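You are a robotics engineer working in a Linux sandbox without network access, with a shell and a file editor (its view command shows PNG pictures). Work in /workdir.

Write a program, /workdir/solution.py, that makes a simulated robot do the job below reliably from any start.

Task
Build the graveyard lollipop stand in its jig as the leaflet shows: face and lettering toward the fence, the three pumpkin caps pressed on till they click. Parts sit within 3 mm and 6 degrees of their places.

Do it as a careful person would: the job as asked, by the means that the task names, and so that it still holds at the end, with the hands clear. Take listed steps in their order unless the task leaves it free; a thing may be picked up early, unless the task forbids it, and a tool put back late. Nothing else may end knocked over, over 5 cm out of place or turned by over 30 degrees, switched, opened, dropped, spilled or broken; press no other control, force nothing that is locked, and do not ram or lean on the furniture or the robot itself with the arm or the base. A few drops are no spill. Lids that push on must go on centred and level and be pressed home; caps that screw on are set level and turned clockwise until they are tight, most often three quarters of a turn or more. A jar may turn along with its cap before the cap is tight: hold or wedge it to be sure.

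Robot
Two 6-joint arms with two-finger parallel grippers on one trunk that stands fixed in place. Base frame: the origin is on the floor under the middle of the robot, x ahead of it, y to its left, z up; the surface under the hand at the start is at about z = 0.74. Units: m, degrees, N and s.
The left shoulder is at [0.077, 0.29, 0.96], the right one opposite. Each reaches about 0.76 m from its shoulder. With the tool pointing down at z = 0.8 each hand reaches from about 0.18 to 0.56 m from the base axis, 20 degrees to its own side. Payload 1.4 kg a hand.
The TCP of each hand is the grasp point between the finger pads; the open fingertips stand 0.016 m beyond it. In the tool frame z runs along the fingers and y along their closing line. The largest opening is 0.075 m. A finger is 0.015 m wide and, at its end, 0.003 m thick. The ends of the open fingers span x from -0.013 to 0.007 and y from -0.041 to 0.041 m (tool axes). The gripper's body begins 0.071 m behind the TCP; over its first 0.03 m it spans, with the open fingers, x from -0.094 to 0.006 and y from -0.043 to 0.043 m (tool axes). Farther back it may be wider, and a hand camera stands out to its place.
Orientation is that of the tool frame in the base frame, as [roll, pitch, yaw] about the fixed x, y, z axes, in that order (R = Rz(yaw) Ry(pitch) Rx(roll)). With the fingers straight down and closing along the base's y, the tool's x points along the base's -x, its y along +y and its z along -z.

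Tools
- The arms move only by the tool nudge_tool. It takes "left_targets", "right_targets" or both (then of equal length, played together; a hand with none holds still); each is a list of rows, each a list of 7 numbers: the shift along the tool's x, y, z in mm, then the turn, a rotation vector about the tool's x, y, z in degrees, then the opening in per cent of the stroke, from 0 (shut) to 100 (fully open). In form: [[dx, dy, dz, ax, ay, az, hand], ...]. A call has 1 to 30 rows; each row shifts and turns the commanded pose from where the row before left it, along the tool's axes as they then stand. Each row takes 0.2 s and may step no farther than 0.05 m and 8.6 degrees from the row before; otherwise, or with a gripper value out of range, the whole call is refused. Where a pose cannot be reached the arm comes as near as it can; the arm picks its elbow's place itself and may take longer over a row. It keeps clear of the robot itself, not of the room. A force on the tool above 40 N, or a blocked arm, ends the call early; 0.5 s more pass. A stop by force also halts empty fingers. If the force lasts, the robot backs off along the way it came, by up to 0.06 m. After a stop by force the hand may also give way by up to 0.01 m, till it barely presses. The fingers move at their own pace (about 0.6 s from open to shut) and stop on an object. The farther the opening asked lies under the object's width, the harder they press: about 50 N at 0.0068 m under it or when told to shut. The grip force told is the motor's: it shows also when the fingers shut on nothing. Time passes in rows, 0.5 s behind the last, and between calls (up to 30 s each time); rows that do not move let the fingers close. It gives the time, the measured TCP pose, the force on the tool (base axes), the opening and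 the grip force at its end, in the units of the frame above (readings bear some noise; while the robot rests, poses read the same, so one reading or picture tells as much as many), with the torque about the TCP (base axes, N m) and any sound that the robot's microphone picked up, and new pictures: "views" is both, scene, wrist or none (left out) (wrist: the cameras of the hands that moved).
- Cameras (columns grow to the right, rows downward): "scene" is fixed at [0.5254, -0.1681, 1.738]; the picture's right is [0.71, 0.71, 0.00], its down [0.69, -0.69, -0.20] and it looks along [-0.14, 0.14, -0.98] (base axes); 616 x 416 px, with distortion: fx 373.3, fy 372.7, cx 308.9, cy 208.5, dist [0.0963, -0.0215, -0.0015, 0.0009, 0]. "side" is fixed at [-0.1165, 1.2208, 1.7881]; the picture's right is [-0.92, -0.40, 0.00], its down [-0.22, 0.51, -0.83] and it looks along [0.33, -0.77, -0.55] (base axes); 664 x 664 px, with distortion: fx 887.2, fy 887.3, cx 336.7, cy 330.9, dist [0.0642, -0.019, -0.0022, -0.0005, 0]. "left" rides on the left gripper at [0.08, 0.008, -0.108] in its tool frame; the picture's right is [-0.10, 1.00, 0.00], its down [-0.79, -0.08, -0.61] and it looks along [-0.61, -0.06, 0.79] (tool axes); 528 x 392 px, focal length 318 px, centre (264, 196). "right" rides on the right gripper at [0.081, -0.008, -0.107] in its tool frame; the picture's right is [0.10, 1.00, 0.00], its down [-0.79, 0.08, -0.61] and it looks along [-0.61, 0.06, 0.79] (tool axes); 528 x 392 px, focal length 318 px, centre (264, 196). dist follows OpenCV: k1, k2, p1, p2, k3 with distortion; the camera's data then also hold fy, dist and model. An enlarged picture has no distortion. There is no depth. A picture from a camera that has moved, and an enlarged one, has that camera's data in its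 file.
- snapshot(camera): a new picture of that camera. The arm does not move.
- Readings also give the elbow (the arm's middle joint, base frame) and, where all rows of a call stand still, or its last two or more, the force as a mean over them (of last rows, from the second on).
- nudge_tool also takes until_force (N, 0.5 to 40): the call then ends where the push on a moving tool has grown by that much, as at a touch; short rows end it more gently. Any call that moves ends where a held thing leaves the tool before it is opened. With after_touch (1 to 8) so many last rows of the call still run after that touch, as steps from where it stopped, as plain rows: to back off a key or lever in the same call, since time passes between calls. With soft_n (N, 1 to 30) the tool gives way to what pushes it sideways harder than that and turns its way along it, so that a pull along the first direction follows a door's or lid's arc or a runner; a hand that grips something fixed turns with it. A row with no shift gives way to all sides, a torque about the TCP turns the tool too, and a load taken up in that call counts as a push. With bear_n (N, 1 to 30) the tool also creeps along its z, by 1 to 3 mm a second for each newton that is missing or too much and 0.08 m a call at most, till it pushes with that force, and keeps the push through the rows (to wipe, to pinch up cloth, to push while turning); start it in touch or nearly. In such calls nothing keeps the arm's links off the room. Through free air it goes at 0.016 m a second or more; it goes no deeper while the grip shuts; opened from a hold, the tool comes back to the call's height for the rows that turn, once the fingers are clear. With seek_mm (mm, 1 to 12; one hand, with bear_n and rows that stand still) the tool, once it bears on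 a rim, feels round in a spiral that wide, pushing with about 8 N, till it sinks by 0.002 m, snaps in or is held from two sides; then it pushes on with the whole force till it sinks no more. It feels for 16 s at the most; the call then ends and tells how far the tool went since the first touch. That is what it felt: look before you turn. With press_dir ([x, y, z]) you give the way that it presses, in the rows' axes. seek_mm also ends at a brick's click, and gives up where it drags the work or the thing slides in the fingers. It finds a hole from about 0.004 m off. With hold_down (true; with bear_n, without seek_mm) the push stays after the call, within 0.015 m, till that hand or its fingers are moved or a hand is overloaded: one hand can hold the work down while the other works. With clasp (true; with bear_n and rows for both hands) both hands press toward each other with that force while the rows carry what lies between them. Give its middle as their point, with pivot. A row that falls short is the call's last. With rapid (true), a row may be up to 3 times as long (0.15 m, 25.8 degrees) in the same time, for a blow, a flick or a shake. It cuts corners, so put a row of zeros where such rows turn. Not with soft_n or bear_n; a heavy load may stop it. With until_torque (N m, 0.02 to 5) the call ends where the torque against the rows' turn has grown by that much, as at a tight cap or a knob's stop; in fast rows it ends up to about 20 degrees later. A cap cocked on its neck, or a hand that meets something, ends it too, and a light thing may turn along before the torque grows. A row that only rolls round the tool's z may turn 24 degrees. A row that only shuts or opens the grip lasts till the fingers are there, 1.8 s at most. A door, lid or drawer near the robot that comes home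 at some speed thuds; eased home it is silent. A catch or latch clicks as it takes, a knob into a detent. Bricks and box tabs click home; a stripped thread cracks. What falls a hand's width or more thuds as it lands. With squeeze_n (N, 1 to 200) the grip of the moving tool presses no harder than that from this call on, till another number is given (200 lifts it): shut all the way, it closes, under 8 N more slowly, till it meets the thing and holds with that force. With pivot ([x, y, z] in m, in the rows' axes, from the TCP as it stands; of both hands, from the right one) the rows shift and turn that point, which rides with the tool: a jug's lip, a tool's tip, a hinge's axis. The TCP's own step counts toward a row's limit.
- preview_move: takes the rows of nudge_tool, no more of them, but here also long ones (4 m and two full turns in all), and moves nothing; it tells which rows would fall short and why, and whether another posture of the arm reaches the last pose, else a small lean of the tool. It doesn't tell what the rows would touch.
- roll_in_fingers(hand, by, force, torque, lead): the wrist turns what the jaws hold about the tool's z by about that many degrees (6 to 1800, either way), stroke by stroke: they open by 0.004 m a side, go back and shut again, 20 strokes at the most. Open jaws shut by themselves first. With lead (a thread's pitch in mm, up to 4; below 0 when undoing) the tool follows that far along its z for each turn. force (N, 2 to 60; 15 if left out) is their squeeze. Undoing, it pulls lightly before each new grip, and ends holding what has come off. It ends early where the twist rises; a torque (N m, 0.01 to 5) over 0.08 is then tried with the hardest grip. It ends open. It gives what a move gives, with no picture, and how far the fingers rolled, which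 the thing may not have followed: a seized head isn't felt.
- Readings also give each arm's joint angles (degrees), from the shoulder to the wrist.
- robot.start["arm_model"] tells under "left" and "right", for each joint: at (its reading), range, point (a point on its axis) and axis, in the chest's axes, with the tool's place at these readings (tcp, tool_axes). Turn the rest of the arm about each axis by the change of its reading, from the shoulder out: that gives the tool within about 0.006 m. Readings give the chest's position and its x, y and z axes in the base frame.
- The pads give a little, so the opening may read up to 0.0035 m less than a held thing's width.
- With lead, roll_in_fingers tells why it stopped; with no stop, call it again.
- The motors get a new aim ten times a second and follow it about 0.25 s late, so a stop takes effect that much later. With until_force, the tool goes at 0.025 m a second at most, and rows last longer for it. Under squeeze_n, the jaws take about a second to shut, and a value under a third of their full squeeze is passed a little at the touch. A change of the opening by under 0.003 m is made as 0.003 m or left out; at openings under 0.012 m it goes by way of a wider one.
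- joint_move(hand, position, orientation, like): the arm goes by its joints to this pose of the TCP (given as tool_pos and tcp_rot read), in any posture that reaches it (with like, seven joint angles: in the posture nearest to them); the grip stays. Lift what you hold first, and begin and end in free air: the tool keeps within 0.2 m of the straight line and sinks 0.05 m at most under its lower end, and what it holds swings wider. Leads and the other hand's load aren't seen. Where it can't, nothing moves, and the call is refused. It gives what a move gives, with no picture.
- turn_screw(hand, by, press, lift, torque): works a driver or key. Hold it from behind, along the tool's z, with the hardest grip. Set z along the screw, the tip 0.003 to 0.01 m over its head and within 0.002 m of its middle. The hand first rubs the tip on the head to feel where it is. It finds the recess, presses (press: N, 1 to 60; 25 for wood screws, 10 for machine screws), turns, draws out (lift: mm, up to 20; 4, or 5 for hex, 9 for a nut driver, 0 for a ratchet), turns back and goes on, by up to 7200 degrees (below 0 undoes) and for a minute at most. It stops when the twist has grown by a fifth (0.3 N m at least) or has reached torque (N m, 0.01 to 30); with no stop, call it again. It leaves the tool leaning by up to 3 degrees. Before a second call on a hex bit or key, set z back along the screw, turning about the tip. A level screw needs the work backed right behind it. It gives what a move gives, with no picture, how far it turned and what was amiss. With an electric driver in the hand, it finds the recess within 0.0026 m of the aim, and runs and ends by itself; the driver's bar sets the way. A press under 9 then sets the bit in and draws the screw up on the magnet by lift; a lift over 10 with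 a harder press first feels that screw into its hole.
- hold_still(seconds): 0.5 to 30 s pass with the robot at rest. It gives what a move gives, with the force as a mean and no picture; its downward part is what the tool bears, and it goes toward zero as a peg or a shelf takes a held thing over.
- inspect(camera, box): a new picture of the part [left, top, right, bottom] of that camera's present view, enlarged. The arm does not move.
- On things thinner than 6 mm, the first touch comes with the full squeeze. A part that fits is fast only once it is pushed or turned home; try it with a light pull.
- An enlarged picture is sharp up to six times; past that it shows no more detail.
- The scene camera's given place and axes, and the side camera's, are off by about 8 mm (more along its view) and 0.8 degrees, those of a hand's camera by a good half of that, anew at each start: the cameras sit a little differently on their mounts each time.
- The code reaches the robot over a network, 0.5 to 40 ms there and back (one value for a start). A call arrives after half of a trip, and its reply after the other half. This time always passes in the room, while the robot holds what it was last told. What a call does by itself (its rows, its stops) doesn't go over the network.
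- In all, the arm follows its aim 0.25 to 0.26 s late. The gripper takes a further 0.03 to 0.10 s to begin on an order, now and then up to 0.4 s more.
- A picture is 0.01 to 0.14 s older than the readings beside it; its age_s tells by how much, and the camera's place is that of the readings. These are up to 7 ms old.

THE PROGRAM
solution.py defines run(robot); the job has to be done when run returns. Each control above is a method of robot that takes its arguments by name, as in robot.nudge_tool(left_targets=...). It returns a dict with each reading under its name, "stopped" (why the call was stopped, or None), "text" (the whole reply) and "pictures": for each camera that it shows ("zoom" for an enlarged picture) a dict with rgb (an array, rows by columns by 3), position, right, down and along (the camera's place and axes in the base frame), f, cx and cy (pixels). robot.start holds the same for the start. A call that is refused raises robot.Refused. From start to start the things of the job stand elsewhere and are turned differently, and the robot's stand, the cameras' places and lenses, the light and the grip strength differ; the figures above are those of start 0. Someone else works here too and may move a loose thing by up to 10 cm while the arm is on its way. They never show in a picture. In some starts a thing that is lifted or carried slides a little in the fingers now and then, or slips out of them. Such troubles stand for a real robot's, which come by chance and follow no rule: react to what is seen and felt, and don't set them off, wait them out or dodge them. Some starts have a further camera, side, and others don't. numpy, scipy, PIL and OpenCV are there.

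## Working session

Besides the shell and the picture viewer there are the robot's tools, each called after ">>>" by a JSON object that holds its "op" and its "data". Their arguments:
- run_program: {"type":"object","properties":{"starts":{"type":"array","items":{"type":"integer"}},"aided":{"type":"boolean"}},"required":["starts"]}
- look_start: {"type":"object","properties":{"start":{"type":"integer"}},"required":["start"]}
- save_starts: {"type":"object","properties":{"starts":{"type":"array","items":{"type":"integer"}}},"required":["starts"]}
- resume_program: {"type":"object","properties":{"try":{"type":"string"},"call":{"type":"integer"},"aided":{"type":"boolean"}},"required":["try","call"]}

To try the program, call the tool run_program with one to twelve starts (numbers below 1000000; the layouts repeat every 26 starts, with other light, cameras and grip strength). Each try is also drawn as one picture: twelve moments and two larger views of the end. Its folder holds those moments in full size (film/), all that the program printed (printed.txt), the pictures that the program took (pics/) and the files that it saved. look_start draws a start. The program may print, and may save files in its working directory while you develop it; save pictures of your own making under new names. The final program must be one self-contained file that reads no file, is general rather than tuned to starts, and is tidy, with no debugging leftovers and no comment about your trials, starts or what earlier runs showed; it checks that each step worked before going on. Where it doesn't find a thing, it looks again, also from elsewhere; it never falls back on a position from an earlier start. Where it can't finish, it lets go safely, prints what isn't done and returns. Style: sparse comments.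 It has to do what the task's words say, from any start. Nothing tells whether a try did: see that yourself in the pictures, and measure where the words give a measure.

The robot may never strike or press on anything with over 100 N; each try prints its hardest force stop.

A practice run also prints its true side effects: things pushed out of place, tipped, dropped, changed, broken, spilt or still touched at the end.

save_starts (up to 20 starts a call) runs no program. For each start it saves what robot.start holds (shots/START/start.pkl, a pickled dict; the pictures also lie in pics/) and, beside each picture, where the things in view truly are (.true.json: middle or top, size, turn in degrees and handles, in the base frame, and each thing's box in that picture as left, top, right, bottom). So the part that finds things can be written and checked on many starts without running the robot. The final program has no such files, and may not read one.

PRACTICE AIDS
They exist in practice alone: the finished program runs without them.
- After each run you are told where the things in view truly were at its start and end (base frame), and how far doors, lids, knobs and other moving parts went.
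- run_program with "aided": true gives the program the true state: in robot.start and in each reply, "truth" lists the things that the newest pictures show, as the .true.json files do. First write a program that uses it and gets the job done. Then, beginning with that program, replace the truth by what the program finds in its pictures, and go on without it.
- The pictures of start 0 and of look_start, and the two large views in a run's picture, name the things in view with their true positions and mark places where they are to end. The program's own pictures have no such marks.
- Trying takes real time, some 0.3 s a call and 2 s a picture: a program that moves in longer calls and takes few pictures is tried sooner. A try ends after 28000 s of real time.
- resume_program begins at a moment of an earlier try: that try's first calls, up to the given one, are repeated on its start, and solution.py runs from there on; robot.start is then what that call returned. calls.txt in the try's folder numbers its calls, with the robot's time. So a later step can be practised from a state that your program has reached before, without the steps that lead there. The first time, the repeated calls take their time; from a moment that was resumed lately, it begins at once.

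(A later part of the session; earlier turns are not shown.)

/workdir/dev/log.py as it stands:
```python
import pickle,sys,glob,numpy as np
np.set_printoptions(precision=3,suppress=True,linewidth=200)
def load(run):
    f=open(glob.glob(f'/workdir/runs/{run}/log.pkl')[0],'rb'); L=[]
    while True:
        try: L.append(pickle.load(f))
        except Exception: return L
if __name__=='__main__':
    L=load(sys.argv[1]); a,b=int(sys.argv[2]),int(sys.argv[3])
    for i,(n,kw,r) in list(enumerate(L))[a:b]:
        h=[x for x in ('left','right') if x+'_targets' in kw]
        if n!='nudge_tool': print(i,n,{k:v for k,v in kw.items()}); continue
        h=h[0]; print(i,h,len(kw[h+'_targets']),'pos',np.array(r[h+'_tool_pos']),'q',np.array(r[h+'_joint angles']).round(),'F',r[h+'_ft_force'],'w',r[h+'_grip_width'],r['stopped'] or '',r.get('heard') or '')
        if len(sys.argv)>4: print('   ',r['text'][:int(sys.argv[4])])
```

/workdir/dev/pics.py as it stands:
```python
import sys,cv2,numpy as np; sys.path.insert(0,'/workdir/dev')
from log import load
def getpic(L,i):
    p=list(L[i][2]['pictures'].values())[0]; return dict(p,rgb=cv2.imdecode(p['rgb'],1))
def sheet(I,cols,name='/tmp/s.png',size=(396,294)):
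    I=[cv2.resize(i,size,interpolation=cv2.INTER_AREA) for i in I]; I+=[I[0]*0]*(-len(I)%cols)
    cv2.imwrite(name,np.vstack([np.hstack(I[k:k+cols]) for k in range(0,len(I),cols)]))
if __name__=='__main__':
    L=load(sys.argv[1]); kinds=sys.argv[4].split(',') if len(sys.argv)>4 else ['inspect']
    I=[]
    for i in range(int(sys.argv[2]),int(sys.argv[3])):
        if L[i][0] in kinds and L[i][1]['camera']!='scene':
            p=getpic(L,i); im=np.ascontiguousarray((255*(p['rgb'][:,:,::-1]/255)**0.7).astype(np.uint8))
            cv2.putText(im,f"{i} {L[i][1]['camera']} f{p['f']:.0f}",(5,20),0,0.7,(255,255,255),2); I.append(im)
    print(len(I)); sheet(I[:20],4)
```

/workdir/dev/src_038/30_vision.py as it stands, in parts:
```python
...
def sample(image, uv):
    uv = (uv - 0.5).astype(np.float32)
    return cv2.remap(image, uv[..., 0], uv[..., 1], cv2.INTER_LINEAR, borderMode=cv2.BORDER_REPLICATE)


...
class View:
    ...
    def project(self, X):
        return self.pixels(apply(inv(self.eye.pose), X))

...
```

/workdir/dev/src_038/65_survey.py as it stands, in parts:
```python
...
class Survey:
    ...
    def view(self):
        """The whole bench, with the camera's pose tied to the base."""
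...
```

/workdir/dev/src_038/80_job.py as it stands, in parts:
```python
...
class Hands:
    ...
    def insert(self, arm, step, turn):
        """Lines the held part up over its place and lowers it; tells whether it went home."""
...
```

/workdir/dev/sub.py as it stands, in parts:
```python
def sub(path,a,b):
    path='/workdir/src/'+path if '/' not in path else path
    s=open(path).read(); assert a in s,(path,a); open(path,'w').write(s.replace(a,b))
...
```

```bash
cd /workdir && cat src/50_rig.py
```

```text
# ------------------------------------------------------------------- robot

# Unknowns of an arm: joint zeros, sag under load, shift and turn of its camera and of its mount, shift of its tool.
ARM_SPREAD = np.r_[0.5, 0.5, 0.5, 2.6, 1.6, 2.8, 0, 0.025, 0.06, 0.14, 0, 0, [4.5 * MM] * 3, [0.35 * DEG] * 3,
                   [2 * MM] * 3, 0.25 * DEG, 0.3 * DEG, 0, [3.5 * MM] * 3]
SAG = np.array([0, 0.025, 0.04, 0.16, 0, 0])
DOWNWARD = np.array([0.0, 30, 90, 60, 90, 0])
BASE_SPREAD = np.array([0.02, 0.02, 1.5])
PLAY = 0.07
LEVER = np.array([0.5, 0.5, 0.4, 0.25, 0.2, 0.1]) * DEG
FRICTION = np.array([0.2, 0.5, -0.7, 0.7, 0.5, 0.5])
STIFFNESS = np.array([80.0, 80, 80, 10, 10, 10]) * DEG
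PARKED = np.array([0.0, -48, 124, 73, 90, 0])
RAISED = np.array([0.0, -30, 75, 25, 90, 0])


def zero_errors(read, errors):
    return errors[..., :6] + (SAG + errors[..., 6:12]) * gravity(read)


def tool_shift(hand, errors):
    """The shift with which the readings make up for the joint zeros while the tool points down."""
    return errors[..., 24:] + 1.1 * (forward(hand, DOWNWARD) - forward(hand, DOWNWARD + errors[..., :6]))[..., :3, 3]


def true_joints(hand, read, errors):
    return displaced(hand, read + zero_errors(read, errors), tool_shift(hand, errors))


def true_stand(hand, errors):
    at = frame(None, mount(hand))
    return at @ rx(-0.4 * SIDE[hand]) @ ry(-0.35) @ motion(errors[..., 18:24]) @ inv(at)


def camera_pose(picture):
    axes = np.array([picture['right'], picture['down'], picture['along']]).T
    return frame(Rotation.from_matrix(axes).as_matrix(), picture['position'])


def rows_through(start, aims):
    """Steps of permitted length through the poses, and for each step the pose that it heads for."""
    steps = twist(inv(np.concatenate([start[None], aims[:-1]])) @ aims)
    counts = np.maximum(norm(steps[:, :3], axis=1) / 0.048, norm(steps[:, 3:], axis=1) / DEG / 8.4).astype(int) + 1
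    ways = [motion(np.linspace(0, 1, count + 1)[:, None] * step) for step, count in zip(steps, counts)]
    return np.vstack([twist(inv(way[:-1]) @ way[1:]) for way in ways]), np.repeat(np.arange(len(aims)), counts)


class Arm:
    def __init__(self, hand):
        self.hand = hand
        self.errors = np.zeros(len(ARM_SPREAD))
        self.stand = true_stand(hand, self.errors)
        self.balance = np.ones(3)
        self.opening = WIDE
        self.held = self.grip = self.span = self.aim = self.sent = None
        self.stopped = False

    def note(self, reply):
        def value(name):
            return np.array(reply[f'{self.hand}_{name}'], float)

        self.reading = frame(Rotation.from_euler('xyz', value('tcp_rot'), degrees=True).as_matrix(), value('tool_pos'))
        self.read = inverse(self.hand, self.reading)
        if not self.read[2] > STRAIGHT + 4:
            self.read = np.delete(value('joint angles'), 2)
        self.width = float(value('grip_width'))
        self.force = value('ft_force')  # dev
        if self.held:
            self.held.pose = self.pose @ self.grip

    def allow_for_lag(self):
        """Has further moves count from where the arm has come to rest, unless something is holding it off."""
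        self.aim = self.reading if norm((self.reading - self.sent)[:3, 3]) < 0.016 else self.sent

    def forward(self, q):
        return forward(self.hand, q, self.stand)

    def inverse(self, pose):
        return inverse(self.hand, inv(self.stand) @ pose)

    def reachable(self, poses):
        """The poses before the first that is out of reach."""
        return poses[np.isfinite(self.inverse(poses)).all(1).cumprod() > 0]

    @property
    def q(self):
        return true_joints(self.hand, self.read, self.errors)

    @property
    def pose(self):
        return self.forward(self.q)

    @property
    def commanded(self):
        q = true_joints(self.hand, inverse(self.hand, self.aim), self.errors)
        return q if np.isfinite(q).all() else self.q

    @property
    def lens(self):
        return LENS[self.hand] @ motion(self.errors[12:18])

    def about_read(self, q):
        q = displaced(self.hand, q, tool_shift(self.hand, self.errors), -1)
        return q - zero_errors(q - zero_errors(q, self.errors), self.errors)

    def as_read(self, q):
        read = self.about_read(q)
        return 2 * read - self.about_read(true_joints(self.hand, read, self.errors))

    def leeway(self, q):
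        """Room to each joint's limits, in degrees; other limits of the posture are scaled to count alike."""
        read = self.about_read(q)
        room = np.minimum(read - Q_LOW, Q_HIGH - read)
        room[..., 0] = np.minimum(room[..., 0], (np.minimum(wrist_radius(read), wrist_radius(q)) - 0.05) / 0.004)
        elbow = np.array((read[..., 2] - STRAIGHT - 7) / 2.5)
        folded = (read[..., 2] > 118) & (room.min(-1) > -9)
        elbow[folded] = gap_to_own_arm(self.hand, read[folded]) / (0.8 * MM)
        room[..., 2] = np.minimum(room[..., 2], elbow)
        return np.nan_to_num(room, nan=-9)

    def strain(self, q):
        """Cost of postures: it grows toward the limits and is infinite past them."""
        room = self.leeway(q)
        return np.where(room.min(-1) > 0, np.exp(-np.abs(room) / 4).sum(-1), np.inf)

    def lean(self, q, point):
        """How far the joints have to be sent beyond the posture q for each newton of downward push at the point."""
        wrench = -np.r_[UP, np.cross(point - self.forward(q)[:3, 3], UP)]
        return wrench @ jacobian(self.hand, q) / STIFFNESS

    def spheres(self, q=None, opening=None):
        """Centres and radii of the spheres round the arm and what it holds."""
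        q = self.q if q is None else q
        X, radii = arm_at(self, q, self.width if opening is None else opening), RADII
        if self.held:
            skin = SKINS[self.held.kind]
            X = np.concatenate([X, apply(self.forward(q) @ self.grip, skin)], -2)
            radii = np.r_[radii, np.full(len(skin), MM)]
        return X, radii

    def hold(self):
        return Grip(self, inv(self.grip), self.span)

    def blockers(self):
        half = shift(y=self.width / 2)
        return [(FINGER, self.pose @ half), (FINGER, self.pose @ np.diag([1, -1, 1, 1]) @ half), (PALM, self.pose)]


SKINS = {kind: shape.skin() for kind, shape in SHAPES.items()}


class Rig:
    """Both arms, their calibration against the base, and the things round them."""

    def __init__(self, robot):
        self.robot = robot
        self.arms = [Arm(hand) for hand in SIDE]
        self.clicked = False
        self.note(robot.start)
        for arm in self.arms:
            arm.aim = arm.sent = arm.reading
        self.things = [fixture(np.eye(4), (-130, 160), (-445, 445), (790, 854)),
                       zone(np.eye(4), (-130, 164), (-449, 449), (786, 858)),
                       zone(np.eye(4), (-130, 10), (-50, 50), (850, 1800))]
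        self.base = None
        self.sightings = []
        self.z = np.zeros(3 + 2 * len(ARM_SPREAD))
        self.root = np.eye(len(self.z))

    def note(self, reply):
        for arm in self.arms:
            arm.note(reply)
        self.clicked |= any(sound in str(reply.get('heard')) for sound in ('snap', 'click'))
        return reply

    def other(self, arm):
        return self.arms[arm is self.arms[0]]

    def loose(self, *but):
        """The things whose place is known and that no hand holds."""
        held = [arm.held for arm in self.arms]
        return [thing for thing in self.things if not thing.lost and thing not in (*but, *held)]

    # Calibration

    def unknowns(self, z, arm):
        n = len(ARM_SPREAD)
        x, y, turn = np.moveaxis(z[..., :3] * BASE_SPREAD, -1, 0)
        first = 3 + n * self.arms.index(arm)
        return shift(x, y) @ self.first_base @ rz(turn), z[..., first:first + n] * ARM_SPREAD

    def camera_on_base(self, z, arm, read):
        base, errors = self.unknowns(z, arm)
        tool = forward(arm.hand, true_joints(arm.hand, read, errors), true_stand(arm.hand, errors))
        return inv(base) @ tool @ LENS[arm.hand] @ motion(errors[..., 12:18])

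    def sensitivity(self, arm, read):
        """Change of the camera's pose, in its own axes, with the unknowns and with the joints' play."""
        back = inv(self.camera_on_base(self.z, arm, read))
        by_z = twist(back @ self.camera_on_base(self.z + 0.01 * np.eye(len(self.z)), arm, read)).T / 0.01
        play = PLAY + np.repeat([0, 10], 3) * norm(tool_shift(arm.hand, arm.errors))
        return by_z, twist(back @ self.camera_on_base(self.z, arm, read + np.diag(play))).T

    def eye(self, arm):
        by_z, by_play = self.sensitivity(arm, arm.read)
        A = np.c_[1.5 * by_z @ self.root, 1.5 * by_play, np.diag([0.5 * MM] * 3 + [0.1 * DEG] * 3)]
        pose = arm.pose @ arm.lens
        guess = Guess(pose, about=pose)
        guess.root = np.linalg.cholesky(A @ A.T)
        return Eye(guess, arm.balance, self.hands())

    def learn(self, arm, eye):
        """Refits the unknowns with one more sighting of the base."""
        A = np.c_[adjoint(inv(eye.pose)) @ eye.guess.gain(), self.sensitivity(arm, arm.read)[1]]
        whiten = np.linalg.inv(np.linalg.cholesky(A @ A.T + np.diag([0.2 * MM] * 3 + [0.03 * DEG] * 3) ** 2))
        self.sightings.append((arm, arm.read, inv(eye.pose) @ self.base.pose, whiten))
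        self.adjust()

    def adjust(self):
        for _ in range(3):
            H, g = np.eye(len(self.z)), -self.z
            for seer, read, back, whiten in self.sightings:
                off = whiten @ twist(back @ self.camera_on_base(self.z, seer, read))
                J = whiten @ self.sensitivity(seer, read)[0]
                weight = 1 / np.sqrt(1 + (off @ off / 20) ** 2)
                H, g = H + weight * J.T @ J, g - weight * J.T @ off
            self.z = self.z + np.linalg.solve(H, g)
        self.root = np.linalg.cholesky(np.linalg.inv(H))
        for arm in self.arms:
            self.base.pose, arm.errors = self.unknowns(self.z, arm)
            arm.stand = true_stand(arm.hand, arm.errors)

    # Pictures

    def hands(self):
        return [blocker for arm in self.arms for blocker in arm.blockers()]

    def blockers(self, *but):
        return [(thing.shape, thing.pose) for thing in self.things
                if thing not in but and thing.kind != 'zone' and not thing.lost]

    def wait(self, seconds=0.5):
        self.note(self.robot.hold_still(seconds=seconds))

    def look(self, arm):
        self.wait()
        return View(self.robot.snapshot(camera=arm.hand)['pictures'][arm.hand], self.eye(arm))

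    def enlarge(self, camera, view, X):
        """An enlarged picture of the part of a view that shows the points X, or None."""
        uv = view.project(X)
        if not view.shows(uv, 0).any():
            return None
        uv = np.clip(uv, 0, view.size)
        most = min(4.0, 4500 * norm(X.mean(0) - view.eye.pose[:3, 3]) / view.f)
        size = view.size * max(((uv.max(0) - uv.min(0) + 16) / view.size).max(), 1 / most)
        if size[0] > 0.8 * view.size[0]:
            return None
        corner = np.clip((uv.max(0) + uv.min(0) - size) / 2, 0, view.size - size)
        box = [int(v) for v in (*corner, *(corner + size))]
        return View(self.robot.inspect(camera=camera, box=box)['pictures']['zoom'], view.eye)

    # Motion

    def clearance(self, arm, q, opening=None, things=None, apart=0.012):
        X, radii = arm.spheres(q, opening)
        return np.minimum(gap_to_room(X, radii, self.loose() if things is None else things),
                          gap_to_spheres(X, radii, *self.other(arm).spheres()) - apart)

    def send(self, arm, aims, spare=4, **options):
        """Plays commanded poses. A few that the arm cannot reach are left out; at more it stops before them."""
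        while len(aims):
            steps, heads = rows_through(arm.aim, aims)
            rows = np.c_[steps[:30, :3] / MM, steps[:30, 3:] / DEG, np.full(len(steps[:30]), 100 * arm.opening / WIDE)]
            targets = {arm.hand + '_targets': rows.tolist()}
            short = norm(steps) > 1e-6 and re.search(r'short: row (\d+)', self.call('preview_move', **targets)['text'])
            if short:
                beyond = heads[int(short[1]) - 1]
                print('      SHORT', short.string[:150])  # dev
                if not spare:
                    self.send(arm, aims[:beyond], 0, **options)
                    raise Trouble(f'the {arm.hand} arm cannot go on')
                aims, spare = np.delete(aims, beyond, 0), spare - 1
                continue
            reply = self.note(self.call('nudge_tool', **targets, **options))
            if reply['stopped']:
                arm.aim, arm.sent, arm.stopped = arm.reading, arm.reading, True
                raise Trouble(f"the {arm.hand} arm was stopped: {reply['stopped']}")
            moved = functools.reduce(np.matmul, motion(steps[:30]))
            arm.aim, arm.sent = arm.aim @ moved, arm.sent @ moved
            aims = aims[np.unique(heads[30:])]

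    def call(self, tool, **arguments):
        try:
            return getattr(self.robot, tool)(**arguments)
        except self.robot.Refused as refusal:
            raise Trouble(f'a move was refused: {refusal}') from None

    def follow(self, arm, path, tremble=0.0, fade=1.8):
        """Follows joint angles. A tremble, which dies away at the end, keeps the joints' friction from biasing them."""
        tail = np.r_[np.arange(fade, 0.1, -0.2), 0, 0]
        sway = np.r_[np.full(len(path), tremble), tail] * (-1) ** np.arange(len(path) + len(tail))
        path = np.vstack([path] + [path[-1]] * len(tail)) + sway[:, None] * FRICTION
        self.send(arm, forward(arm.hand, arm.as_read(path)))

    def straight(self, arm, pose, step):
        """Joint angles along the straight way from the commanded pose."""
        start = arm.forward(arm.commanded)
        way = twist(inv(start) @ pose)
        count = int(max(norm(way[:3]) / step, norm(way[3:]) / DEG / 4)) + 1
        path = arm.inverse(between(start, pose, count))
        if np.isnan(path).any():
            raise Trouble('out of reach')
        return path

    def line(self, arm, pose, step=0.008, tremble=1.0, fade=1.2):
        self.follow(arm, self.straight(arm, pose, step), tremble, fade)

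    def miss(self, arm, pose):
        off = twist(inv(arm.pose) @ pose)
        return norm(off[:3]) + 0.05 * norm(off[3:])

    def settle(self, arm, pose, within=1.0 * MM, tries=3, fade=1.8):
        """Moves to a pose in free air, making up for where the arm comes to rest."""
        for _ in range(tries):
            if self.miss(arm, pose) < within:
                break
            self.line(arm, pose, fade=fade)
            arm.allow_for_lag()

    def set_opening(self, arm, opening, **options):
        opening = float(np.clip(opening, 0, WIDE))
        if opening != arm.opening:
            arm.opening = opening
            self.send(arm, np.array([arm.aim] * 3), **options)

    def waypoints(self, arm, ends):
        """Postures that may serve on the way between two others."""
        tools = arm.forward(ends)
        aside = np.repeat(tools, 12, 0)
        aside[:, :3, 3] += RNG.uniform((-0.03, -0.06, 0.01), (0.08, 0.06, 0.1), (24, 3))
        offsets = [shift(z=h) @ tools for h in (0.03, 0.07, 0.13)] + [tools @ shift(z=-d) for d in (0.04, 0.09)]
        blend = RNG.uniform(0, 1, (36, 1))
        high = RNG.normal(blend * ends[0] + (1 - blend) * ends[1] - (0, 20, 0, 0, 0, 0), (15, 15, 18, 15, 15, 30))
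        raised = [ends - (0, a, b, 0, 0, 0) for a, b in ((8, 0), (18, 0), (25, -15), (40, -25), (0, 15), (10, 25))]
        nodes = np.vstack([arm.inverse(np.concatenate([aside, *offsets])), *raised, high, PARKED, RAISED])
        return nodes[np.isfinite(arm.strain(nodes))]

    def way_out(self, arm, q, opening):
        """Small steps that back the hand out of a cramped posture."""
        way, leeway = [q], min(arm.leeway(q).min(), 0)
        while len(way) < 16 and self.clearance(arm, way[-1][None], opening)[0] < 0.015:
            steps = way[-1] + unit(RNG.standard_normal((150, 6))) * 0.007 / LEVER
            steps = steps[arm.leeway(steps).min(1) >= leeway]
            if not len(steps):
                break
            tool = arm.forward(way[-1])
            moved = arm.forward(steps)[:, :3, 3] - tool[:3, 3]
            way.append(steps[np.argmax(self.clearance(arm, steps, opening) + 0.15 * moved @ (UP - tool[:3, 2]))])
        return np.array(way)

    def route(self, arm, goal):
        """Joint waypoints of a free way to the goal, or None."""
        opening = arm.width if arm.held else max(arm.width, arm.opening)
        way = self.connect(arm, np.array([arm.q, goal]), opening, 1.5 * MM)
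        for slack in (1.5, 3, 5):
            if way is None:
                first, last = (self.way_out(arm, q, opening) for q in (arm.q, goal))
                way = self.connect(arm, np.array([first[-1], last[-1]]), opening, slack * MM)
                way = way if way is None else np.vstack([first[:-1], way, last[-2::-1]])
        return way

    def connect(self, arm, ends, opening, slack):
        nodes = self.waypoints(arm, ends)
        nodes = np.vstack([ends, nodes[self.clearance(arm, nodes, opening) > 0.004]])
        at_ends, leeway = self.clearance(arm, ends, opening), min(arm.leeway(ends).min(), 0) - 1
        length = norm((nodes[:, None] - nodes) * LEVER, axis=2) + 0.03
        free = set()

        def blocked(i, j):
            q = np.linspace(nodes[i], nodes[j], int(length[i, j] / 0.008))
            need = (at_ends + 0.15 * norm((q[:, None] - ends) * LEVER, axis=2)).min(1)
            return (arm.leeway(q).min() < leeway
                    or (self.clearance(arm, q, opening) < np.minimum(need, 0.015) - slack).any())

        for _ in range(200):
            before = dijkstra(length, indices=0, return_predecessors=True)[1]
            if before[1] < 0:
                break
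            way = [1]
            while way[0]:
                way.insert(0, before[way[0]])
            for i, j in zip(way, way[1:]):
                if (i, j) not in free and blocked(i, j):
                    length[i, j] = length[j, i] = np.inf
                    break
                free.add((i, j))
            else:
                return nodes[way]
        return None

    def draw_out(self, arm):
        """Lifts the held part straight out of whatever it sits in."""
        tools = arm.reachable(shift(z=np.arange(0, 0.16, 0.005)) @ arm.pose)
        skins = apply(tools @ arm.grip, SKINS[arm.held.kind])
        gaps = np.minimum(gap_to_things(skins, np.zeros(skins.shape[1]), self.loose()), 4 * MM)
        if len(gaps) and gaps[0] < 1 * MM:
            self.line(arm, tools[gaps.argmax()], 0.004)

    def move(self, arm, goal):
        """Takes the arm to joint angles by a free way, parking the other arm if it is in the way."""
        if not np.isfinite(goal).all():
            raise Trouble('out of reach')
        if arm.held:
            self.draw_out(arm)
        other = self.other(arm)
        crowded = gap_to_spheres(*arm.spheres(goal[None]), *other.spheres())[0] < 0.012
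        way = None if crowded else self.route(arm, goal)
        if way is None and norm((other.q - PARKED) * LEVER) > 0.02:
            self.travel(other, self.route(other, PARKED))
            way = self.route(arm, goal)
        self.travel(arm, way)

    def travel(self, arm, way):
        if way is None:
            raise Trouble('no free way for the arm')
        path = []
        for a, b in zip(way, way[1:]):
            tools = arm.forward(np.linspace(a, b, 21))
            steps = twist(inv(tools[:-1]) @ tools[1:])
            count = int(20 * (norm(steps.reshape(-1, 2, 3), axis=2) / (0.03, 7 * DEG)).max()) + 2
            share = np.linspace(0, 1, count + 1)[1:, None]
            path += [a + (b - a) * share, b[None]]
        path = np.vstack([way[0], *path])
        self.follow(arm, path[1:])
        arm.allow_for_lag()
        if self.miss(arm, arm.forward(way[-1])) > 0.025:
            self.follow(arm, path[norm((path - arm.q) * LEVER, axis=1).argmin()::-1])
            arm.allow_for_lag()
            raise Trouble('the arm fell short')

    def park(self, arm):
        if norm((arm.q - PARKED) * LEVER) > 0.02:
            self.move(arm, PARKED)

    def vantages(self, arm, point, distances, count=600, tilts=(-15, 60), lift=0.25):
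        """Random postures from which the hand's camera has the point in view, clear of the fingers."""
        toward = point - mount(arm.hand)
        yaw = np.arctan2(toward[1], toward[0]) / DEG + RNG.uniform(-90, 90, count)
        roll = RNG.uniform(-110, 110, count) * RNG.uniform(0, 1, count) ** 0.5
        tools = tool_pose(yaw, RNG.uniform(*tilts, count), roll)
        spot = unit(np.array([0, -lift, 1])) * RNG.uniform(*distances, (count, 1))
        tools[:, :3, 3] = point - (tools @ arm.lens @ frame(None, spot))[:, :3, 3]
        q = arm.inverse(tools)
        return q[arm.strain(q) < 0.6]
```

```bash
cd /workdir && python3 dev/pics.py 038_start21 2222 2300 snapshot; tail -5 runs/038_start21/printed.txt | cut -c1-200
```

```text
5
cv2.error: OpenCV(4.12.0) /io/opencv/modules/imgproc/src/imgwarp.cpp:1713: error: (-215:Assertion failed) dst.cols < SHRT_MAX && dst.rows < SHRT_MAX && src.cols < SHRT_MAX && src.rows < SHRT_MAX in fu


Not done: yellow, red, cap, cap
calls 2617 real 3418 in calls 2659
```

View /tmp/s.png

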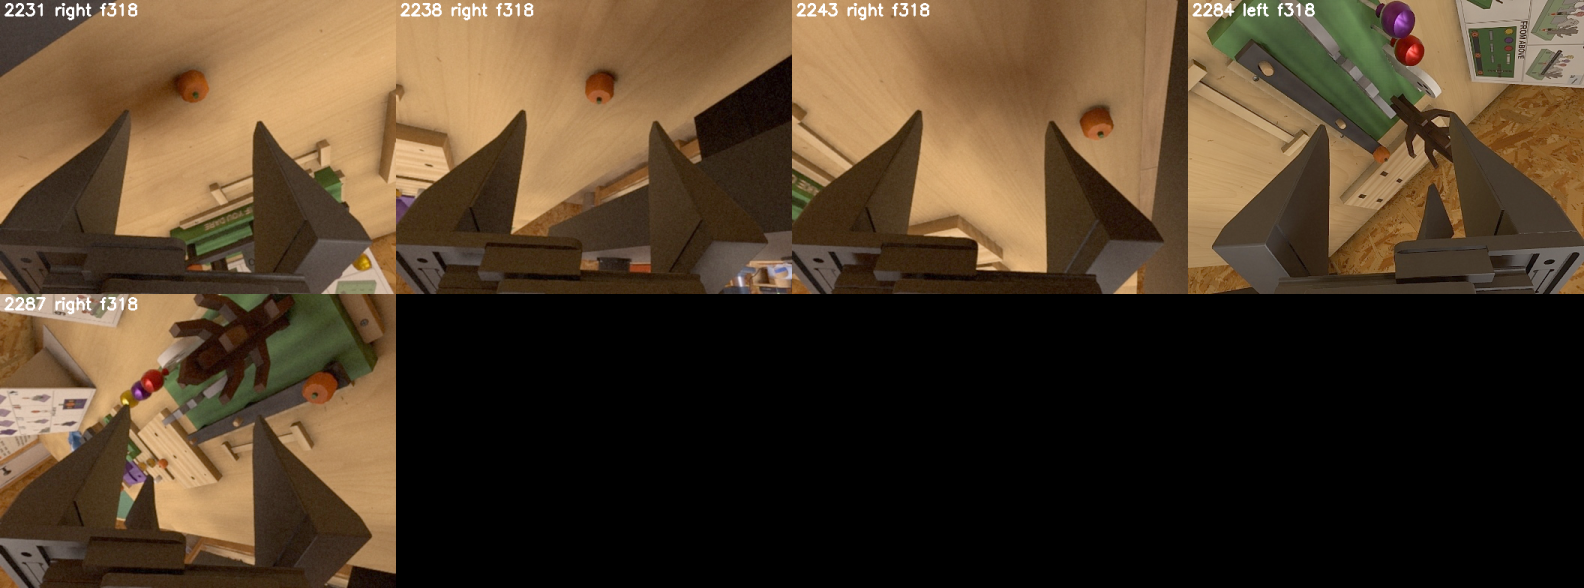

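```bash
cd /workdir && grep -n "sample(" src/*.py; cat src/62_fallen.py; cat dev/rep.py; cat dev/drops.py | head -60
```

```text
src/30_vision.py:31:def sample(image, uv):
src/30_vision.py:177:            total[:, of] += 0.7 * sample(colour, uv[:, of] + inward[of])
src/30_vision.py:178:            total[:, of] -= 0.5 * sample(colour, uv[:, of] - inward[of]) * (self.kind[pick][of] != FOLD)
src/30_vision.py:186:        rgb = sample(view.rgb, uv)
src/62_fallen.py:60:            scores.append(sum((facing[:, of] * sample(votes, uv[:, of])).sum(1) for of, votes in blurred))
src/65_survey.py:223:        votes = sample(cv2.GaussianBlur(votes, (0, 0), blur), view.project(spots)[:, None])[:, 0]
src/80_job.py:27:            strokes = cv2.morphologyEx(sample(view.logs, uv).mean(2), cv2.MORPH_BLACKHAT, np.ones((17, 17), np.uint8))
# ------------------------------------------------------------ fallen parts

@functools.lru_cache(None)
def facets(kind, count=360):
    """Points spread evenly over a part's surface, with their normals and materials."""
    shape = SHAPES[kind]
    hulls = [ConvexHull(corners) for corners in shape.corners]
    T = np.vstack([hull.points[hull.simplices] for hull in hulls])
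    normals = np.vstack([hull.equations[:, :3] for hull in hulls])
    materials = np.repeat(shape.materials, [hull.nsimplex for hull in hulls])
    area = np.cumsum(norm(np.cross(T[:, 1] - T[:, 0], T[:, 2] - T[:, 0]), axis=1))
    k = np.searchsorted(area, (np.arange(count) + 0.5) / count * area[-1])
    X = (RNG.dirichlet((1, 1, 1), count)[..., None] * T[k]).sum(1)
    outer = shape.distance(X + 0.5 * MM * normals[k]) > 0
    return X[outer].astype(np.float32), normals[k][outer].astype(np.float32), materials[k][outer]


def silhouettes(view, solids):
    """Mask of the (shape, pose) solids in a view."""
    mask = np.zeros(view.size[::-1], np.float32)
    for shape, pose in solids:
        for corners in shape.corners:
            local = apply(inv(view.eye.pose) @ pose, corners)
            if local[:, 2].min() > 0.02:
                cv2.fillConvexPoly(mask, cv2.convexHull(view.pixels(local).astype(np.int32)), 1)
    return mask


def changes(view, raw, centre):
    """How surely each pixel of a view differs, by more than a shadow, from an earlier picture."""
    before = cv2.warpAffine(raw, np.c_[np.eye(2), view.centre - centre], tuple(view.size),
                            borderMode=cv2.BORDER_REPLICATE)
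    change = cv2.GaussianBlur(np.log((view.raw + 8.0) / (before + 8.0)), (0, 0), 1.0).astype(np.float32)
    return np.clip(np.hypot(change.std(2) / 0.05, change.mean(2) / 0.4) - 0.8, 0, 1)


class Evidence:
    """How far each pixel of a view speaks for or against a part; those that show other solids say nothing."""

    def __init__(self, kind, view, solids, changed=None):
        self.kind, self.view = kind, view
        free = 1 - silhouettes(view, [*solids, *view.eye.blockers])
        ground = np.max([view.colour(material) for material in ('bench', 'pine', 'green')], 0) + 0.05
        self.votes = {}
        for material in set(facets(kind)[2]):
            like = view.colour(material) / (view.colour(material) + ground)
            self.votes[material] = free * (like - 0.45 if changed is None else changed * (like + 0.15) - 0.45)

    def score(self, poses, blur):
        """The votes on the part's silhouette at each pose, blurred by so many metres."""
        view, (X, normals, materials) = self.view, facets(self.kind)
        poses = (inv(view.eye.pose) @ poses).astype(np.float32)
        pixels = blur * view.f / np.median(poses[:, 2, 3])
        blurred = [(materials == material, cv2.GaussianBlur(votes, (0, 0), pixels))
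                   for material, votes in self.votes.items()]
        scores = []
        for local in np.array_split(poses, len(poses) // 1000 + 1):
            uv = view.pixels(X @ local[:, :3, :3].transpose(0, 2, 1) + local[:, None, :3, 3])
            facing = np.maximum(-np.einsum('ni,nij->nj', unit(local[:, :3, 3]), local[:, :3, :3]) @ normals.T, 0)
            scores.append(sum((facing[:, of] * sample(votes, uv[:, of])).sum(1) for of, votes in blurred))
        return 4 * np.concatenate(scores) / len(X)


def tumbled_poses(kind, near, evidence, count=10):
    """The likeliest poses, however turned, of a part whose middle is near the point; and the best one's score."""
    radius, X = SHAPES[kind].radius, facets(kind)[0]
    size, middle = min(radius, 0.06), frame(None, X.mean(0))
    turns = Rotation.from_quat(RNG.standard_normal((16000, 4))).as_matrix()
    families = frame(turns, RNG.normal(near, (radius / 6, radius / 6, 0.02), (len(turns), 3)))[:, None] @ inv(middle)
    for spread, kept in zip(np.geomspace(0.2, 0.02, 12), np.geomspace(600, 150, 12).astype(int)):
        poses = families.reshape(-1, 4, 4)
        lowest = (X[::3] @ poses[:, 2, :3].T).min(0) + poses[:, 2, 3] - TABLE_Z
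        scores = (np.mean([each.score(poses, spread * size / 2) for each in evidence], 0)
                  - 20 * np.maximum(-lowest, 0) - np.maximum(lowest - 0.03, 0)).reshape(len(families), -1)
        best = np.argsort(-scores.max(1))[:kept]
        poses = families[best, scores[best].argmax(1)]
        steps = RNG.normal(0, spread, (kept * 16, 6)) * np.repeat((size / 2, 1.5), 3)
        steps[::16] = 0
        families = poses[:, None] @ middle @ motion(steps).reshape(kept, 16, 4, 4) @ inv(middle)
    found = []
    for pose in poses:
        if all(np.percentile(cKDTree(apply(pose, X)).query(apply(other, X))[0], 95) > 0.002 + size / 10
               or angle(pose[:3, 2], other[:3, 2]) > 40 for other in found):
            found.append(pose)
    return found[:count], scores.max()


exec(open('/workdir/dev/off.py').read())
from log import load
from pics import getpic, sheet
_quiet[0]=1
def sync(job,L,i):
    """readings as of call i"""
    j=i
    while 'left_tool_pos' not in L[j][2]: j-=1
    job.rig.note(L[j][2])
def views_at(job,L,i,zoom=True):
    """snapshot i and the inspect that follows"""
    assert L[i][0]=='snapshot',L[i][0]
    sync(job,L,i); arm=[a for a in job.rig.arms if a.hand==L[i][1]['camera']][0]
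    v=View(getpic(L,i),job.rig.eye(arm)); V=[v]
    if zoom and L[i+1][0]=='inspect': V.append(View(getpic(L,i+1),v.eye))
    return arm,V
def snaps(L,a,b): return [i for i in range(a,min(b,len(L))) if L[i][0]=='snapshot' and L[i][1]['camera']!='scene']
def show_fit(fit,views=None,crop=True):
    shape,V,bl=fit.seen; I=[]
    for v in views or V:
        pose=fit.seen_by(v); uv=v.project(apply(pose,np.vstack(shape.corners))); c=(uv.max(0)+uv.min(0))/2; h=max((uv.max(0)-uv.min(0))/(1.33,1))*0.65+4
        k=392/(2*h); M=np.array([[k,0,264-k*(c[0]-.5)],[0,k,196-k*(c[1]-.5)]])
        im=cv2.warpAffine(np.ascontiguousarray((255*(v.raw[:,:,::-1]/255)**0.7).astype(np.uint8)),M,(528,392),flags=cv2.INTER_CUBIC)
        o=Outline(shape,pose,v,bl,200)
        for p,kk in zip(o.uv,o.kind):
            p=M@np.r_[p-.5,1]; cv2.circle(im,(int(p[0]*16),int(p[1]*16)),16,[(255,255,0),(255,0,255),(0,255,255)][kk],-1,cv2.LINE_AA,4)
        I.append(im)
    return I
exec(open('/workdir/dev/rep.py').read())
import pickle
D=pickle.load(open('/workdir/dev/drops.pkl','rb'))
class Fake:
    n=0
    def __init__(s,L): s.L=L; s.i=0
    def snapshot(s,**k): s.i=0; return {'pictures':{'scene':getpic(s.L,0)}}
    def inspect(s,**k):
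        s.i=min(s.i+1,len(s.L)-1); return {'pictures':{'zoom':getpic(s.L,s.i)}}
def replay(job,g):
    job.rig.note(g[0]); job.rig.robot=Fake(g[1]); return job.survey.view()
def case(i):
    run,k,a,b,c=D[i]; job=restore(None,run,f'slip{k}')
    va=replay(job,a); vb=replay(job,b)
    return job,job.steps[k],va,vb
def bgr(v): return np.ascontiguousarray((255*(v.raw[:,:,::-1]/255)**0.75).astype(np.uint8))
def crop(view,shape,pose,text='',bl=(),k=1.5,n=260):
    x,y=view.project(apply(pose,shape.middle)); M=np.array([[k,0,n/2-k*x],[0,k,n/2-k*y]])
    im=cv2.warpAffine(bgr(view),M,(n,n),flags=cv2.INTER_CUBIC)
    for p in Outline(shape,pose,view,bl,200).uv:
        p=M@np.r_[p-.5,1]; cv2.circle(im,(int(p[0]*16),int(p[1]*16)),12,(255,255,0),-1,cv2.LINE_AA,4)
    cv2.putText(im,text,(3,15),0,0.5,(255,255,255),1); return im
```

```bash
cd /workdir && python3 - <<'E'
import sys; sys.path.insert(0,'dev')
from sub import sub
sub('src/65_survey.py',"""        votes = sample(cv2.GaussianBlur(votes, (0, 0), blur), view.project(spots)[:, None])[:, 0]
""","""        columns, rows = np.clip(view.project(spots), 0, view.size - 1).astype(int).T
        votes = cv2.GaussianBlur(votes, (0, 0), blur)[rows, columns]
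""")
E
./build.sh dev/trace.py dev/harness.py; cat dev/off.py | head -50; cat /tmp/b5.py; cat dev/trace.py | head -80
```

```text
2998 solution.py
import sys,os,time,builtins; sys.path.insert(0,'/workdir/dev'); os.chdir('/tmp')
exec(open('/workdir/solution.py').read())
P=builtins.print
np.set_printoptions(precision=1,suppress=True,linewidth=200)
def gaps(rig,arm,q,opening=None):
    X,r=arm.spheres(q[None],opening)
    return {t.kind+str(k):round(gap_to_things(X,r,[t])[0]*1000,1) for k,t in enumerate(rig.loose()) if gap_to_things(X,r,[t])[0]<0.02}
exec(open('/workdir/dev/rep.py').read())
import time
class R:
    n=0; k=0
    def __init__(s,pic): s.pic=pic
    def snapshot(s,camera): return {'pictures':{'scene':s.pic}}
    def inspect(s,camera,box):
        s.k+=1; p=straightened(s.pic); l,t,r,b=box; k=p['rgb'].shape[1]/(r-l)
        return {'pictures':{'zoom':dict(p,rgb=cv2.resize(p['rgb'][t:b,l:r],None,fx=k,fy=k,interpolation=cv2.INTER_CUBIC),f=p['f']*k,cx=(p['cx']-l)*k,cy=(p['cy']-t)*k)}}
for run in ('037_start41','037_start34','037_start53','037_start54','037_start56','037_start62'):
    job=restore(None,run,'w'); rig=job.rig; L=load(run)
    i=[i for i in range(140) if L[i][0]=='snapshot' and L[i][1]['camera']=='scene'][-1]
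    rig.robot=R(getpic(L,i)); del L
    old=[(p.kind,p.pose) for p in job.survey.parts if not p.lost]
    loose=[p for p in job.survey.parts if not p.racked]
    for p in loose: p.lost=True
    out=[]; job.survey.trace=lambda p,f: out.append(f'{p.kind[:2]}:{f.merit:.2f}' if f else None)
    t=time.time(); v=job.survey.view(); _upd(job.survey,v,loose)
    P(run,rig.robot.k,v.size,out,[round(min(norm(apply(p.pose,anchor(k))-apply(o,anchor(k))) for k,o in old if k==p.kind)*1000) if not p.lost else -1 for p in loose],round(time.time()-t))
    if run.endswith('41'): cv2.imwrite('/tmp/s.png',v.raw[:,:,::-1])
import builtins as _b, pickle as _pk, time as _tm
_log=open('trace.txt','w'); _said=[0]
def print(*a,**k):
    _b.print(*a,file=_log,flush=True)
    t=str(a[0])
    if not t.startswith(' ') and (_said[0]<8 or t[:5] in ('calls','Trace','Not d','The s') or 'Error' in t): _said[0]+=1; _b.print(*a)
def mmdeg(M): return twist(M)*np.repeat([1000,57.3],3)
_Fit=Fit; _nfit=[0]; _quiet=[0]
def overlay(view,shape,pose,blockers):
    im=np.ascontiguousarray((255*(view.raw[:,:,::-1]/255)**0.7).astype(np.uint8))
    o=Outline(shape,pose,view,blockers,200)
    for uv,k in zip(o.uv,o.kind): cv2.circle(im,(int((uv[0]-.5)*16),int((uv[1]-.5)*16)),10,[(255,255,0),(255,0,255),(0,255,255)][k],-1,cv2.LINE_AA,4)
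    return cv2.resize(im,(528,392))
class Fit(_Fit):
    def __init__(s,shape,guess,views,blockers=(),start=None):
        _Fit.__init__(s,shape,guess,views,blockers,start)
        if _quiet[0]: return
        _nfit[0]+=1
        kind=[k for k,v in SHAPES.items() if v is shape]+['?']
        if kind[0]!='base' or s.points and (s.support<0.7 or s.points<150):
            print(f'      fit {_nfit[0]} {kind[0]} sup {s.support:.2f} n {s.points} z {s.z.round(1)} sd {s.guess.spread(s.pose[:3,3])*1000:.2f}')
            if s.support>0.45 and kind[0]!='base':
              with open('edges.pkl','ab') as f:
                for v in views:
                    pose=v.eye.pose@inv(s.eyes[v.eye])@s.pose; o=Outline(shape,pose,v,blockers,300)
                    if len(o) and v.f>600:
                        off,st=o.match(12); L=inv(pose)@v.eye.pose; ray=np.c_[(o.uv+off[:,None]*o.normal-v.centre)/v.f,np.ones(len(o))]@L[:3,:3].T
                        inn=sample(v.logs,(o.uv+(off-5*np.where(o.kind==MARK,-1,1))[:,None]*o.normal)[None])[0]
                        _pk.dump((kind[0],_nfit[0],o.X,o.kind,o.material,L[:3,3],unit(ray),st,inn,s.guess.spread(s.pose[:3,3])),f)
            I=[overlay(v,shape,v.eye.pose@inv(s.eyes[v.eye])@s.pose,blockers) for v in views[-6:]]
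            I+=[I[0]*0]*(len(I)%2)
            cv2.imwrite(f'fit_{_nfit[0]:03d}_{kind[0]}.jpg',np.hstack([np.vstack(I[k:k+2]) for k in range(0,len(I),2)]),[cv2.IMWRITE_JPEG_QUALITY,80])
def _trace(self,tag,a,pose,goal,arm):
    if tag=='result': M=inv(goal)@pose; print(f'    result {a*1000:.1f}',(M[:3,3]*1000).round(1),f'lean {M[0,2]*57.3:.1f} {M[1,2]*57.3:.1f} yaw {heading(M):.0f}'); return
    print(f'    {tag}',np.round(np.array(a)*(1 if tag=='push' else 1000),1),mmdeg(inv(goal)@pose).round(1) if tag!='push' else (arm.pose[:3,3]*1000).round(1),'F',arm.force,'w',round(arm.width*1000,1),'CLICK' if self.rig.clicked else '')
Hands.trace=_trace
Survey.trace=lambda s,p,f: print('    find',p.kind,f and (round(f.merit,2),(apply(inv(s.rig.base.pose)@f.pose,anchor(p.kind))*1000).round(),round(angle(f.pose[:3,2],UP))))
def _wrap(cls,name,show):
    f=getattr(cls,name)
    def g(self,*a,**k):
        print(f'  [{self.rig.robot.n}] {name}',show(self,*a,**k)); return f(self,*a,**k)
    setattr(cls,name,g)
def _desc(pose,g): return f"tilt {angle((pose@g)[:3,2],-UP):.0f} at {(apply(g,[0,0,0.007])*1000).round()}"
_wrap(Hands,'pick',lambda s,part,g,*a:f'{g.arm.hand} {part.kind} w{g.width*1000:.0f} play {g.play*1000:.0f} '+_desc(part.pose,g.pose))
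_wrap(Hands,'hand_over',lambda s,g,p:f'to {g.arm.hand} w{g.width*1000:.0f} '+_desc(np.eye(4),g.pose)+f' gap {hands_gap(s.rig.other(g.arm).hold(),g)*1000:.1f}')
_wrap(Hands,'insert',lambda s,arm,st,t:f'{arm.hand} '+_desc(st.goal(s.rig.base.pose),inv(arm.grip)))
_wrap(Hands,'let_go',lambda s,arm,*o:f'{arm.hand} w {arm.width*1000:.1f} F {arm.force}')
_wrap(Hands,'examine',lambda s,p,*a:f'{p.kind} {(apply(inv(s.rig.base.pose)@p.pose,anchor(p.kind))*1000).round()} tilt {angle(p.pose[:3,2],UP):.0f}')
for _n in ('set_down','present'): _wrap(Hands,_n,lambda s,arm,p:arm.hand)
for _n in ('seek','reseat','review','recover','confirm'): _wrap(Job,_n,lambda s,*a:'')
_upd=Survey.update
def _update(s,view,wanted):
    _quiet[0]=1; _upd(s,view,wanted); _quiet[0]=0
    im=np.ascontiguousarray(view.raw[:,:,::-1])
    for t in s.rig.loose():
        if t.kind in SHAPES:
            for uv in Outline(t.shape,t.pose,view,s.rig.blockers(t),60).uv: cv2.circle(im,(int(uv[0]),int(uv[1])),1,(255,255,0),-1)
    cv2.imwrite(f'survey_{s.rig.robot.n:04d}.jpg',im,[cv2.IMWRITE_JPEG_QUALITY,80])
    print(f'  [{s.rig.robot.n}] survey lost:',[t.kind for t in s.rig.things if t.lost])
Survey.update=_update
def _begin(s,step):
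    k=s.steps.index(step); print(' STEP',k,step.kind); checkpoint(s,k)
Job.begin=_begin
_work=Job.work
def _w(s): checkpoint(s,'w'); _work(s)
Job.work=_w
```

```bash
cd /workdir && grep -n "stretched\|rough\|no proper\|no way\|examine post\|pick .* post\|shut\|STEP" runs/038_start17/trace.txt | sed 's/  */ /g; s/\[ /[/g' | cut -c1-130 | head -60
```

```text
14: [151] examine post [189. 236. -3.] tilt 0
20: stretched 3.0
21: rough (0.014,) inf
22: [165] pick left post w8 play 30 tilt 69 at [-2. 2. 37.]
26: shut [1.9 0. -0.1] [-0.1 -1. -0.6 0.2 0.2 0.1] F [-1.6 -0.3 0.5] w 0.0 
28:no proper hold of the post
32: [208] examine post [198. 196. -20.] tilt 90
38: stretched 12.1
39: rough (0.014,) inf
40: [223] pick left post w8 play 8 tilt 65 at [-4. 3. 35.]
44: shut [-0.8 0. 0.3] [0.4 -0.7 1.4 0.7 0.1 -0.2] F [-0.5 0.6 0.4] w 0.0 
46:no proper hold of the post
50: [262] examine post [207. 198. -20.] tilt 90
56: stretched 16.0
57: rough (0.014,) inf
58: rough (0.009, 0.0005) inf
59: rough (0.006, -0.0015) inf
60: rough (0.006, -0.0035) inf
61:no way to take the post
64: [290] examine post [207. 198. -21.] tilt 90
70: stretched 16.0
71: rough (0.014,) inf
72: rough (0.009, 0.0005) inf
73: rough (0.006, -0.0015) inf
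74: rough (0.006, -0.0035) inf
75:no way to take the post
78: [317] examine post [206. 198. -21.] tilt 90
84: stretched 16.0
85: rough (0.014,) inf
86: rough (0.009, 0.0005) inf
87: rough (0.006, -0.0015) inf
88: rough (0.006, -0.0035) inf
89:no way to take the post
92: [344] examine post [206. 198. -21.] tilt 90
98: stretched 16.0
99: rough (0.014,) inf
100: rough (0.009, 0.0005) inf
101: rough (0.006, -0.0015) inf
102: rough (0.006, -0.0035) inf
103:no way to take the post
106: [371] examine post [207. 199. -21.] tilt 90
112: stretched 16.0
113: rough (0.014,) inf
114: rough (0.009, 0.0005) inf
115: rough (0.006, -0.0015) inf
116: rough (0.006, -0.0035) inf
117:no way to take the post
120: [398] examine post [207. 198. -21.] tilt 90
126: stretched 16.0
127: rough (0.014,) inf
128: rough (0.009, 0.0005) inf
129: rough (0.006, -0.0015) inf
130: rough (0.006, -0.0035) inf
131:no way to take the post
134: [425] examine post [207. 198. -21.] tilt 90
140: stretched 16.0
141: rough (0.014,) inf
142: rough (0.009, 0.0005) inf
143: rough (0.006, -0.0015) inf
144: rough (0.006, -0.0035) inf
```

```bash
cd /workdir && sed -n 14,48p runs/038_start17/trace.txt | sed 's/  */ /g; s/\[ /[/g' | cut -c1-130; python3 dev/log.py 038_start17 165 207 | grep -v preview | cut -c1-130; python3 dev/pics.py 038_start17 165 207 snapshot,inspect
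```

```text
 [151] examine post [189. 236. -3.] tilt 0
 fit 28 post sup 0.89 n 720 z [0. -0.1 0.3 0. 0.1 0. ] sd 1.51
 fit 29 post sup 0.90 n 721 z [-0.4 0.3 0.4 0.1 0. -0. ] sd 1.51
 fit 30 post sup 0.31 n 670 z [-0.4 0. 0.1 -0.1 -0.2 -0. ] sd 1.97
 fit 31 post sup 0.31 n 656 z [-0.4 0.2 0.2 -0. -0.1 0.5] sd 1.89
 fit 32 post sup 0.23 n 690 z [-0.6 0.6 0.3 -0.3 -0.2 0.8] sd 1.96
 stretched 3.0
 rough (0.014,) inf
 [165] pick left post w8 play 30 tilt 69 at [-2. 2. 37.]
 fit 33 post sup 0.91 n 501 z [0.1 0.4 0.5 -0.1 0.1 0. ] sd 1.28
 fit 34 post sup 0.89 n 1225 z [-0.1 -0. 0. 0.1 -0.1 0.1] sd 0.88
 fit 35 post sup 0.90 n 535 z [0.2 -0.2 -0. -0.1 0.2 -0.1] sd 1.14
 shut [1.9 0. -0.1] [-0.1 -1. -0.6 0.2 0.2 0.1] F [-1.6 -0.3 0.5] w 0.0 
 [190] let_go left w 0.0 F [-1.6 -0.3 0.5]
no proper hold of the post
 [195] recover 
 find post (np.float64(0.54), array([198., 196., -20.]), 90)
 [208] survey lost: []
 [208] examine post [198. 196. -20.] tilt 90
 fit 37 post sup 0.78 n 714 z [-0.1 -0.1 0.1 0. 0.1 0.9] sd 1.55
 fit 38 post sup 0.78 n 712 z [-0. 0.4 0.1 0. 0.1 1.1] sd 1.55
 fit 39 post sup 0.60 n 711 z [-0.1 0.4 0.1 0. 0. 2. ] sd 1.57
 fit 40 post sup 0.25 n 733 z [-0.3 0.5 -0.3 0.5 -2.2 0. ] sd 1.53
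 fit 41 post sup 0.38 n 660 z [-0.3 0.4 0.5 0.8 1. -0.1] sd 1.65
 stretched 12.1
 rough (0.014,) inf
 [223] pick left post w8 play 8 tilt 65 at [-4. 3. 35.]
 fit 42 post sup 0.89 n 349 z [0.2 0. 0. -0. -0. 0.1] sd 2.28
 fit 43 post sup 0.82 n 1062 z [-0.1 0.1 0. 0. -0. -0. ] sd 1.17
 fit 44 post sup 0.27 n 330 z [1.9 0.8 2.1 0.4 0.2 -0.2] sd 1.43
 shut [-0.8 0. 0.3] [0.4 -0.7 1.4 0.7 0.1 -0.2] F [-0.5 0.6 0.4] w 0.0 
 [242] let_go left w 0.0 F [-0.5 0.6 0.4]
no proper hold of the post
 [249] recover 
 find post (np.float64(0.62), array([207., 198., -20.]), 90)
165 inspect {'camera': 'left', 'box': [145, 28, 381, 204]}
167 left 19 pos [0.741 0.138 0.81 ] q [ 17.  71.   0.  60. -18. 116.  44.] F [-0.7, 0.5, 0.7] w 0.075  
168 hold_still {'seconds': 0.5}
169 snapshot {'camera': 'left'}
170 inspect {'camera': 'left', 'box': [176, 6, 402, 174]}
171 left 3 pos [0.741 0.138 0.81 ] q [ 17.  71.   0.  60. -18. 116.  44.] F [0.6, -0.1, 0.2] w 0.0381  
173 left 12 pos [0.742 0.14  0.813] q [ 17.  70.   0.  60. -18. 116.  45.] F [0.7, -0.6, 0.5] w 0.0381  
175 left 15 pos [0.765 0.143 0.805] q [ 16.  78.   0.  47. -12. 116.  44.] F [-0.3, 0.2, -0.3] w 0.0381  
177 left 12 pos [0.764 0.143 0.801] q [ 16.  78.   0.  46. -11. 116.  44.] F [-0.5, 0.0, -0.2] w 0.0381  
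179 left 11 pos [0.784 0.145 0.801] q [ 15.  88.   0.  26.  -2. 115.  44.] F [-1.7, -0.4, -0.2] w 0.0381  
181 left 9 pos [0.783 0.147 0.794] q [ 15.  88.   0.  27.  -2. 115.  44.] F [0.6, -0.4, 0.1] w 0.0381  
182 hold_still {'seconds': 0.5}
183 snapshot {'camera': 'left'}
184 inspect {'camera': 'left', 'box': [155, 29, 430, 234]}
186 left 9 pos [0.784 0.146 0.799] q [ 15.  88.   0.  26.  -2. 115.  44.] F [-4.3, 0.8, 1.0] w 0.0381  
188 left 9 pos [0.783 0.146 0.795] q [ 15.  88.   0.  27.  -2. 114.  44.] F [-1.7, -0.6, -0.4] w 0.0381  
189 left 3 pos [0.783 0.145 0.798] q [ 15.  88.   0.  26.  -2. 114.  44.] F [-1.4, 0.7, 0.5] w 0.0  
190 hold_still {'seconds': 0.5}
192 left 9 pos [0.784 0.146 0.8  ] q [ 15.  88.   0.  27.  -2. 114.  44.] F [0.1, -0.2, 0.0] w 0.0  
193 left 3 pos [0.784 0.146 0.8  ] q [ 15.  88.   0.  27.  -2. 114.  44.] F [0.4, 0.2, -0.6] w 0.04  
195 left 16 pos [0.743 0.14  0.814] q [ 17.  70.   0.  60. -18. 116.  45.] F [-0.3, 0.5, 0.3] w 0.04  
196 hold_still {'seconds': 0.5}
198 left 30 pos [0.193 0.299 1.023] q [  5. -49.   0. 125.  72.  94.   4.] F [-0.2, 0.6, 1.9] w 0.04  
200 left 8 pos [0.192 0.299 1.024] q [  5. -48.   0. 124.  73.  95.   4.] F [0.2, -0.4, 0.3] w 0.04  
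201 snapshot {'camera': 'scene'}
202 inspect {'camera': 'scene', 'box': [263, 3, 469, 141]}
203 inspect {'camera': 'scene', 'box': [410, 3, 616, 141]}
204 inspect {'camera': 'scene', 'box': [180, 135, 385, 274]}
205 inspect {'camera': 'scene', 'box': [379, 135, 584, 274]}
206 inspect {'camera': 'scene', 'box': [153, 268, 358, 407]}
5
```

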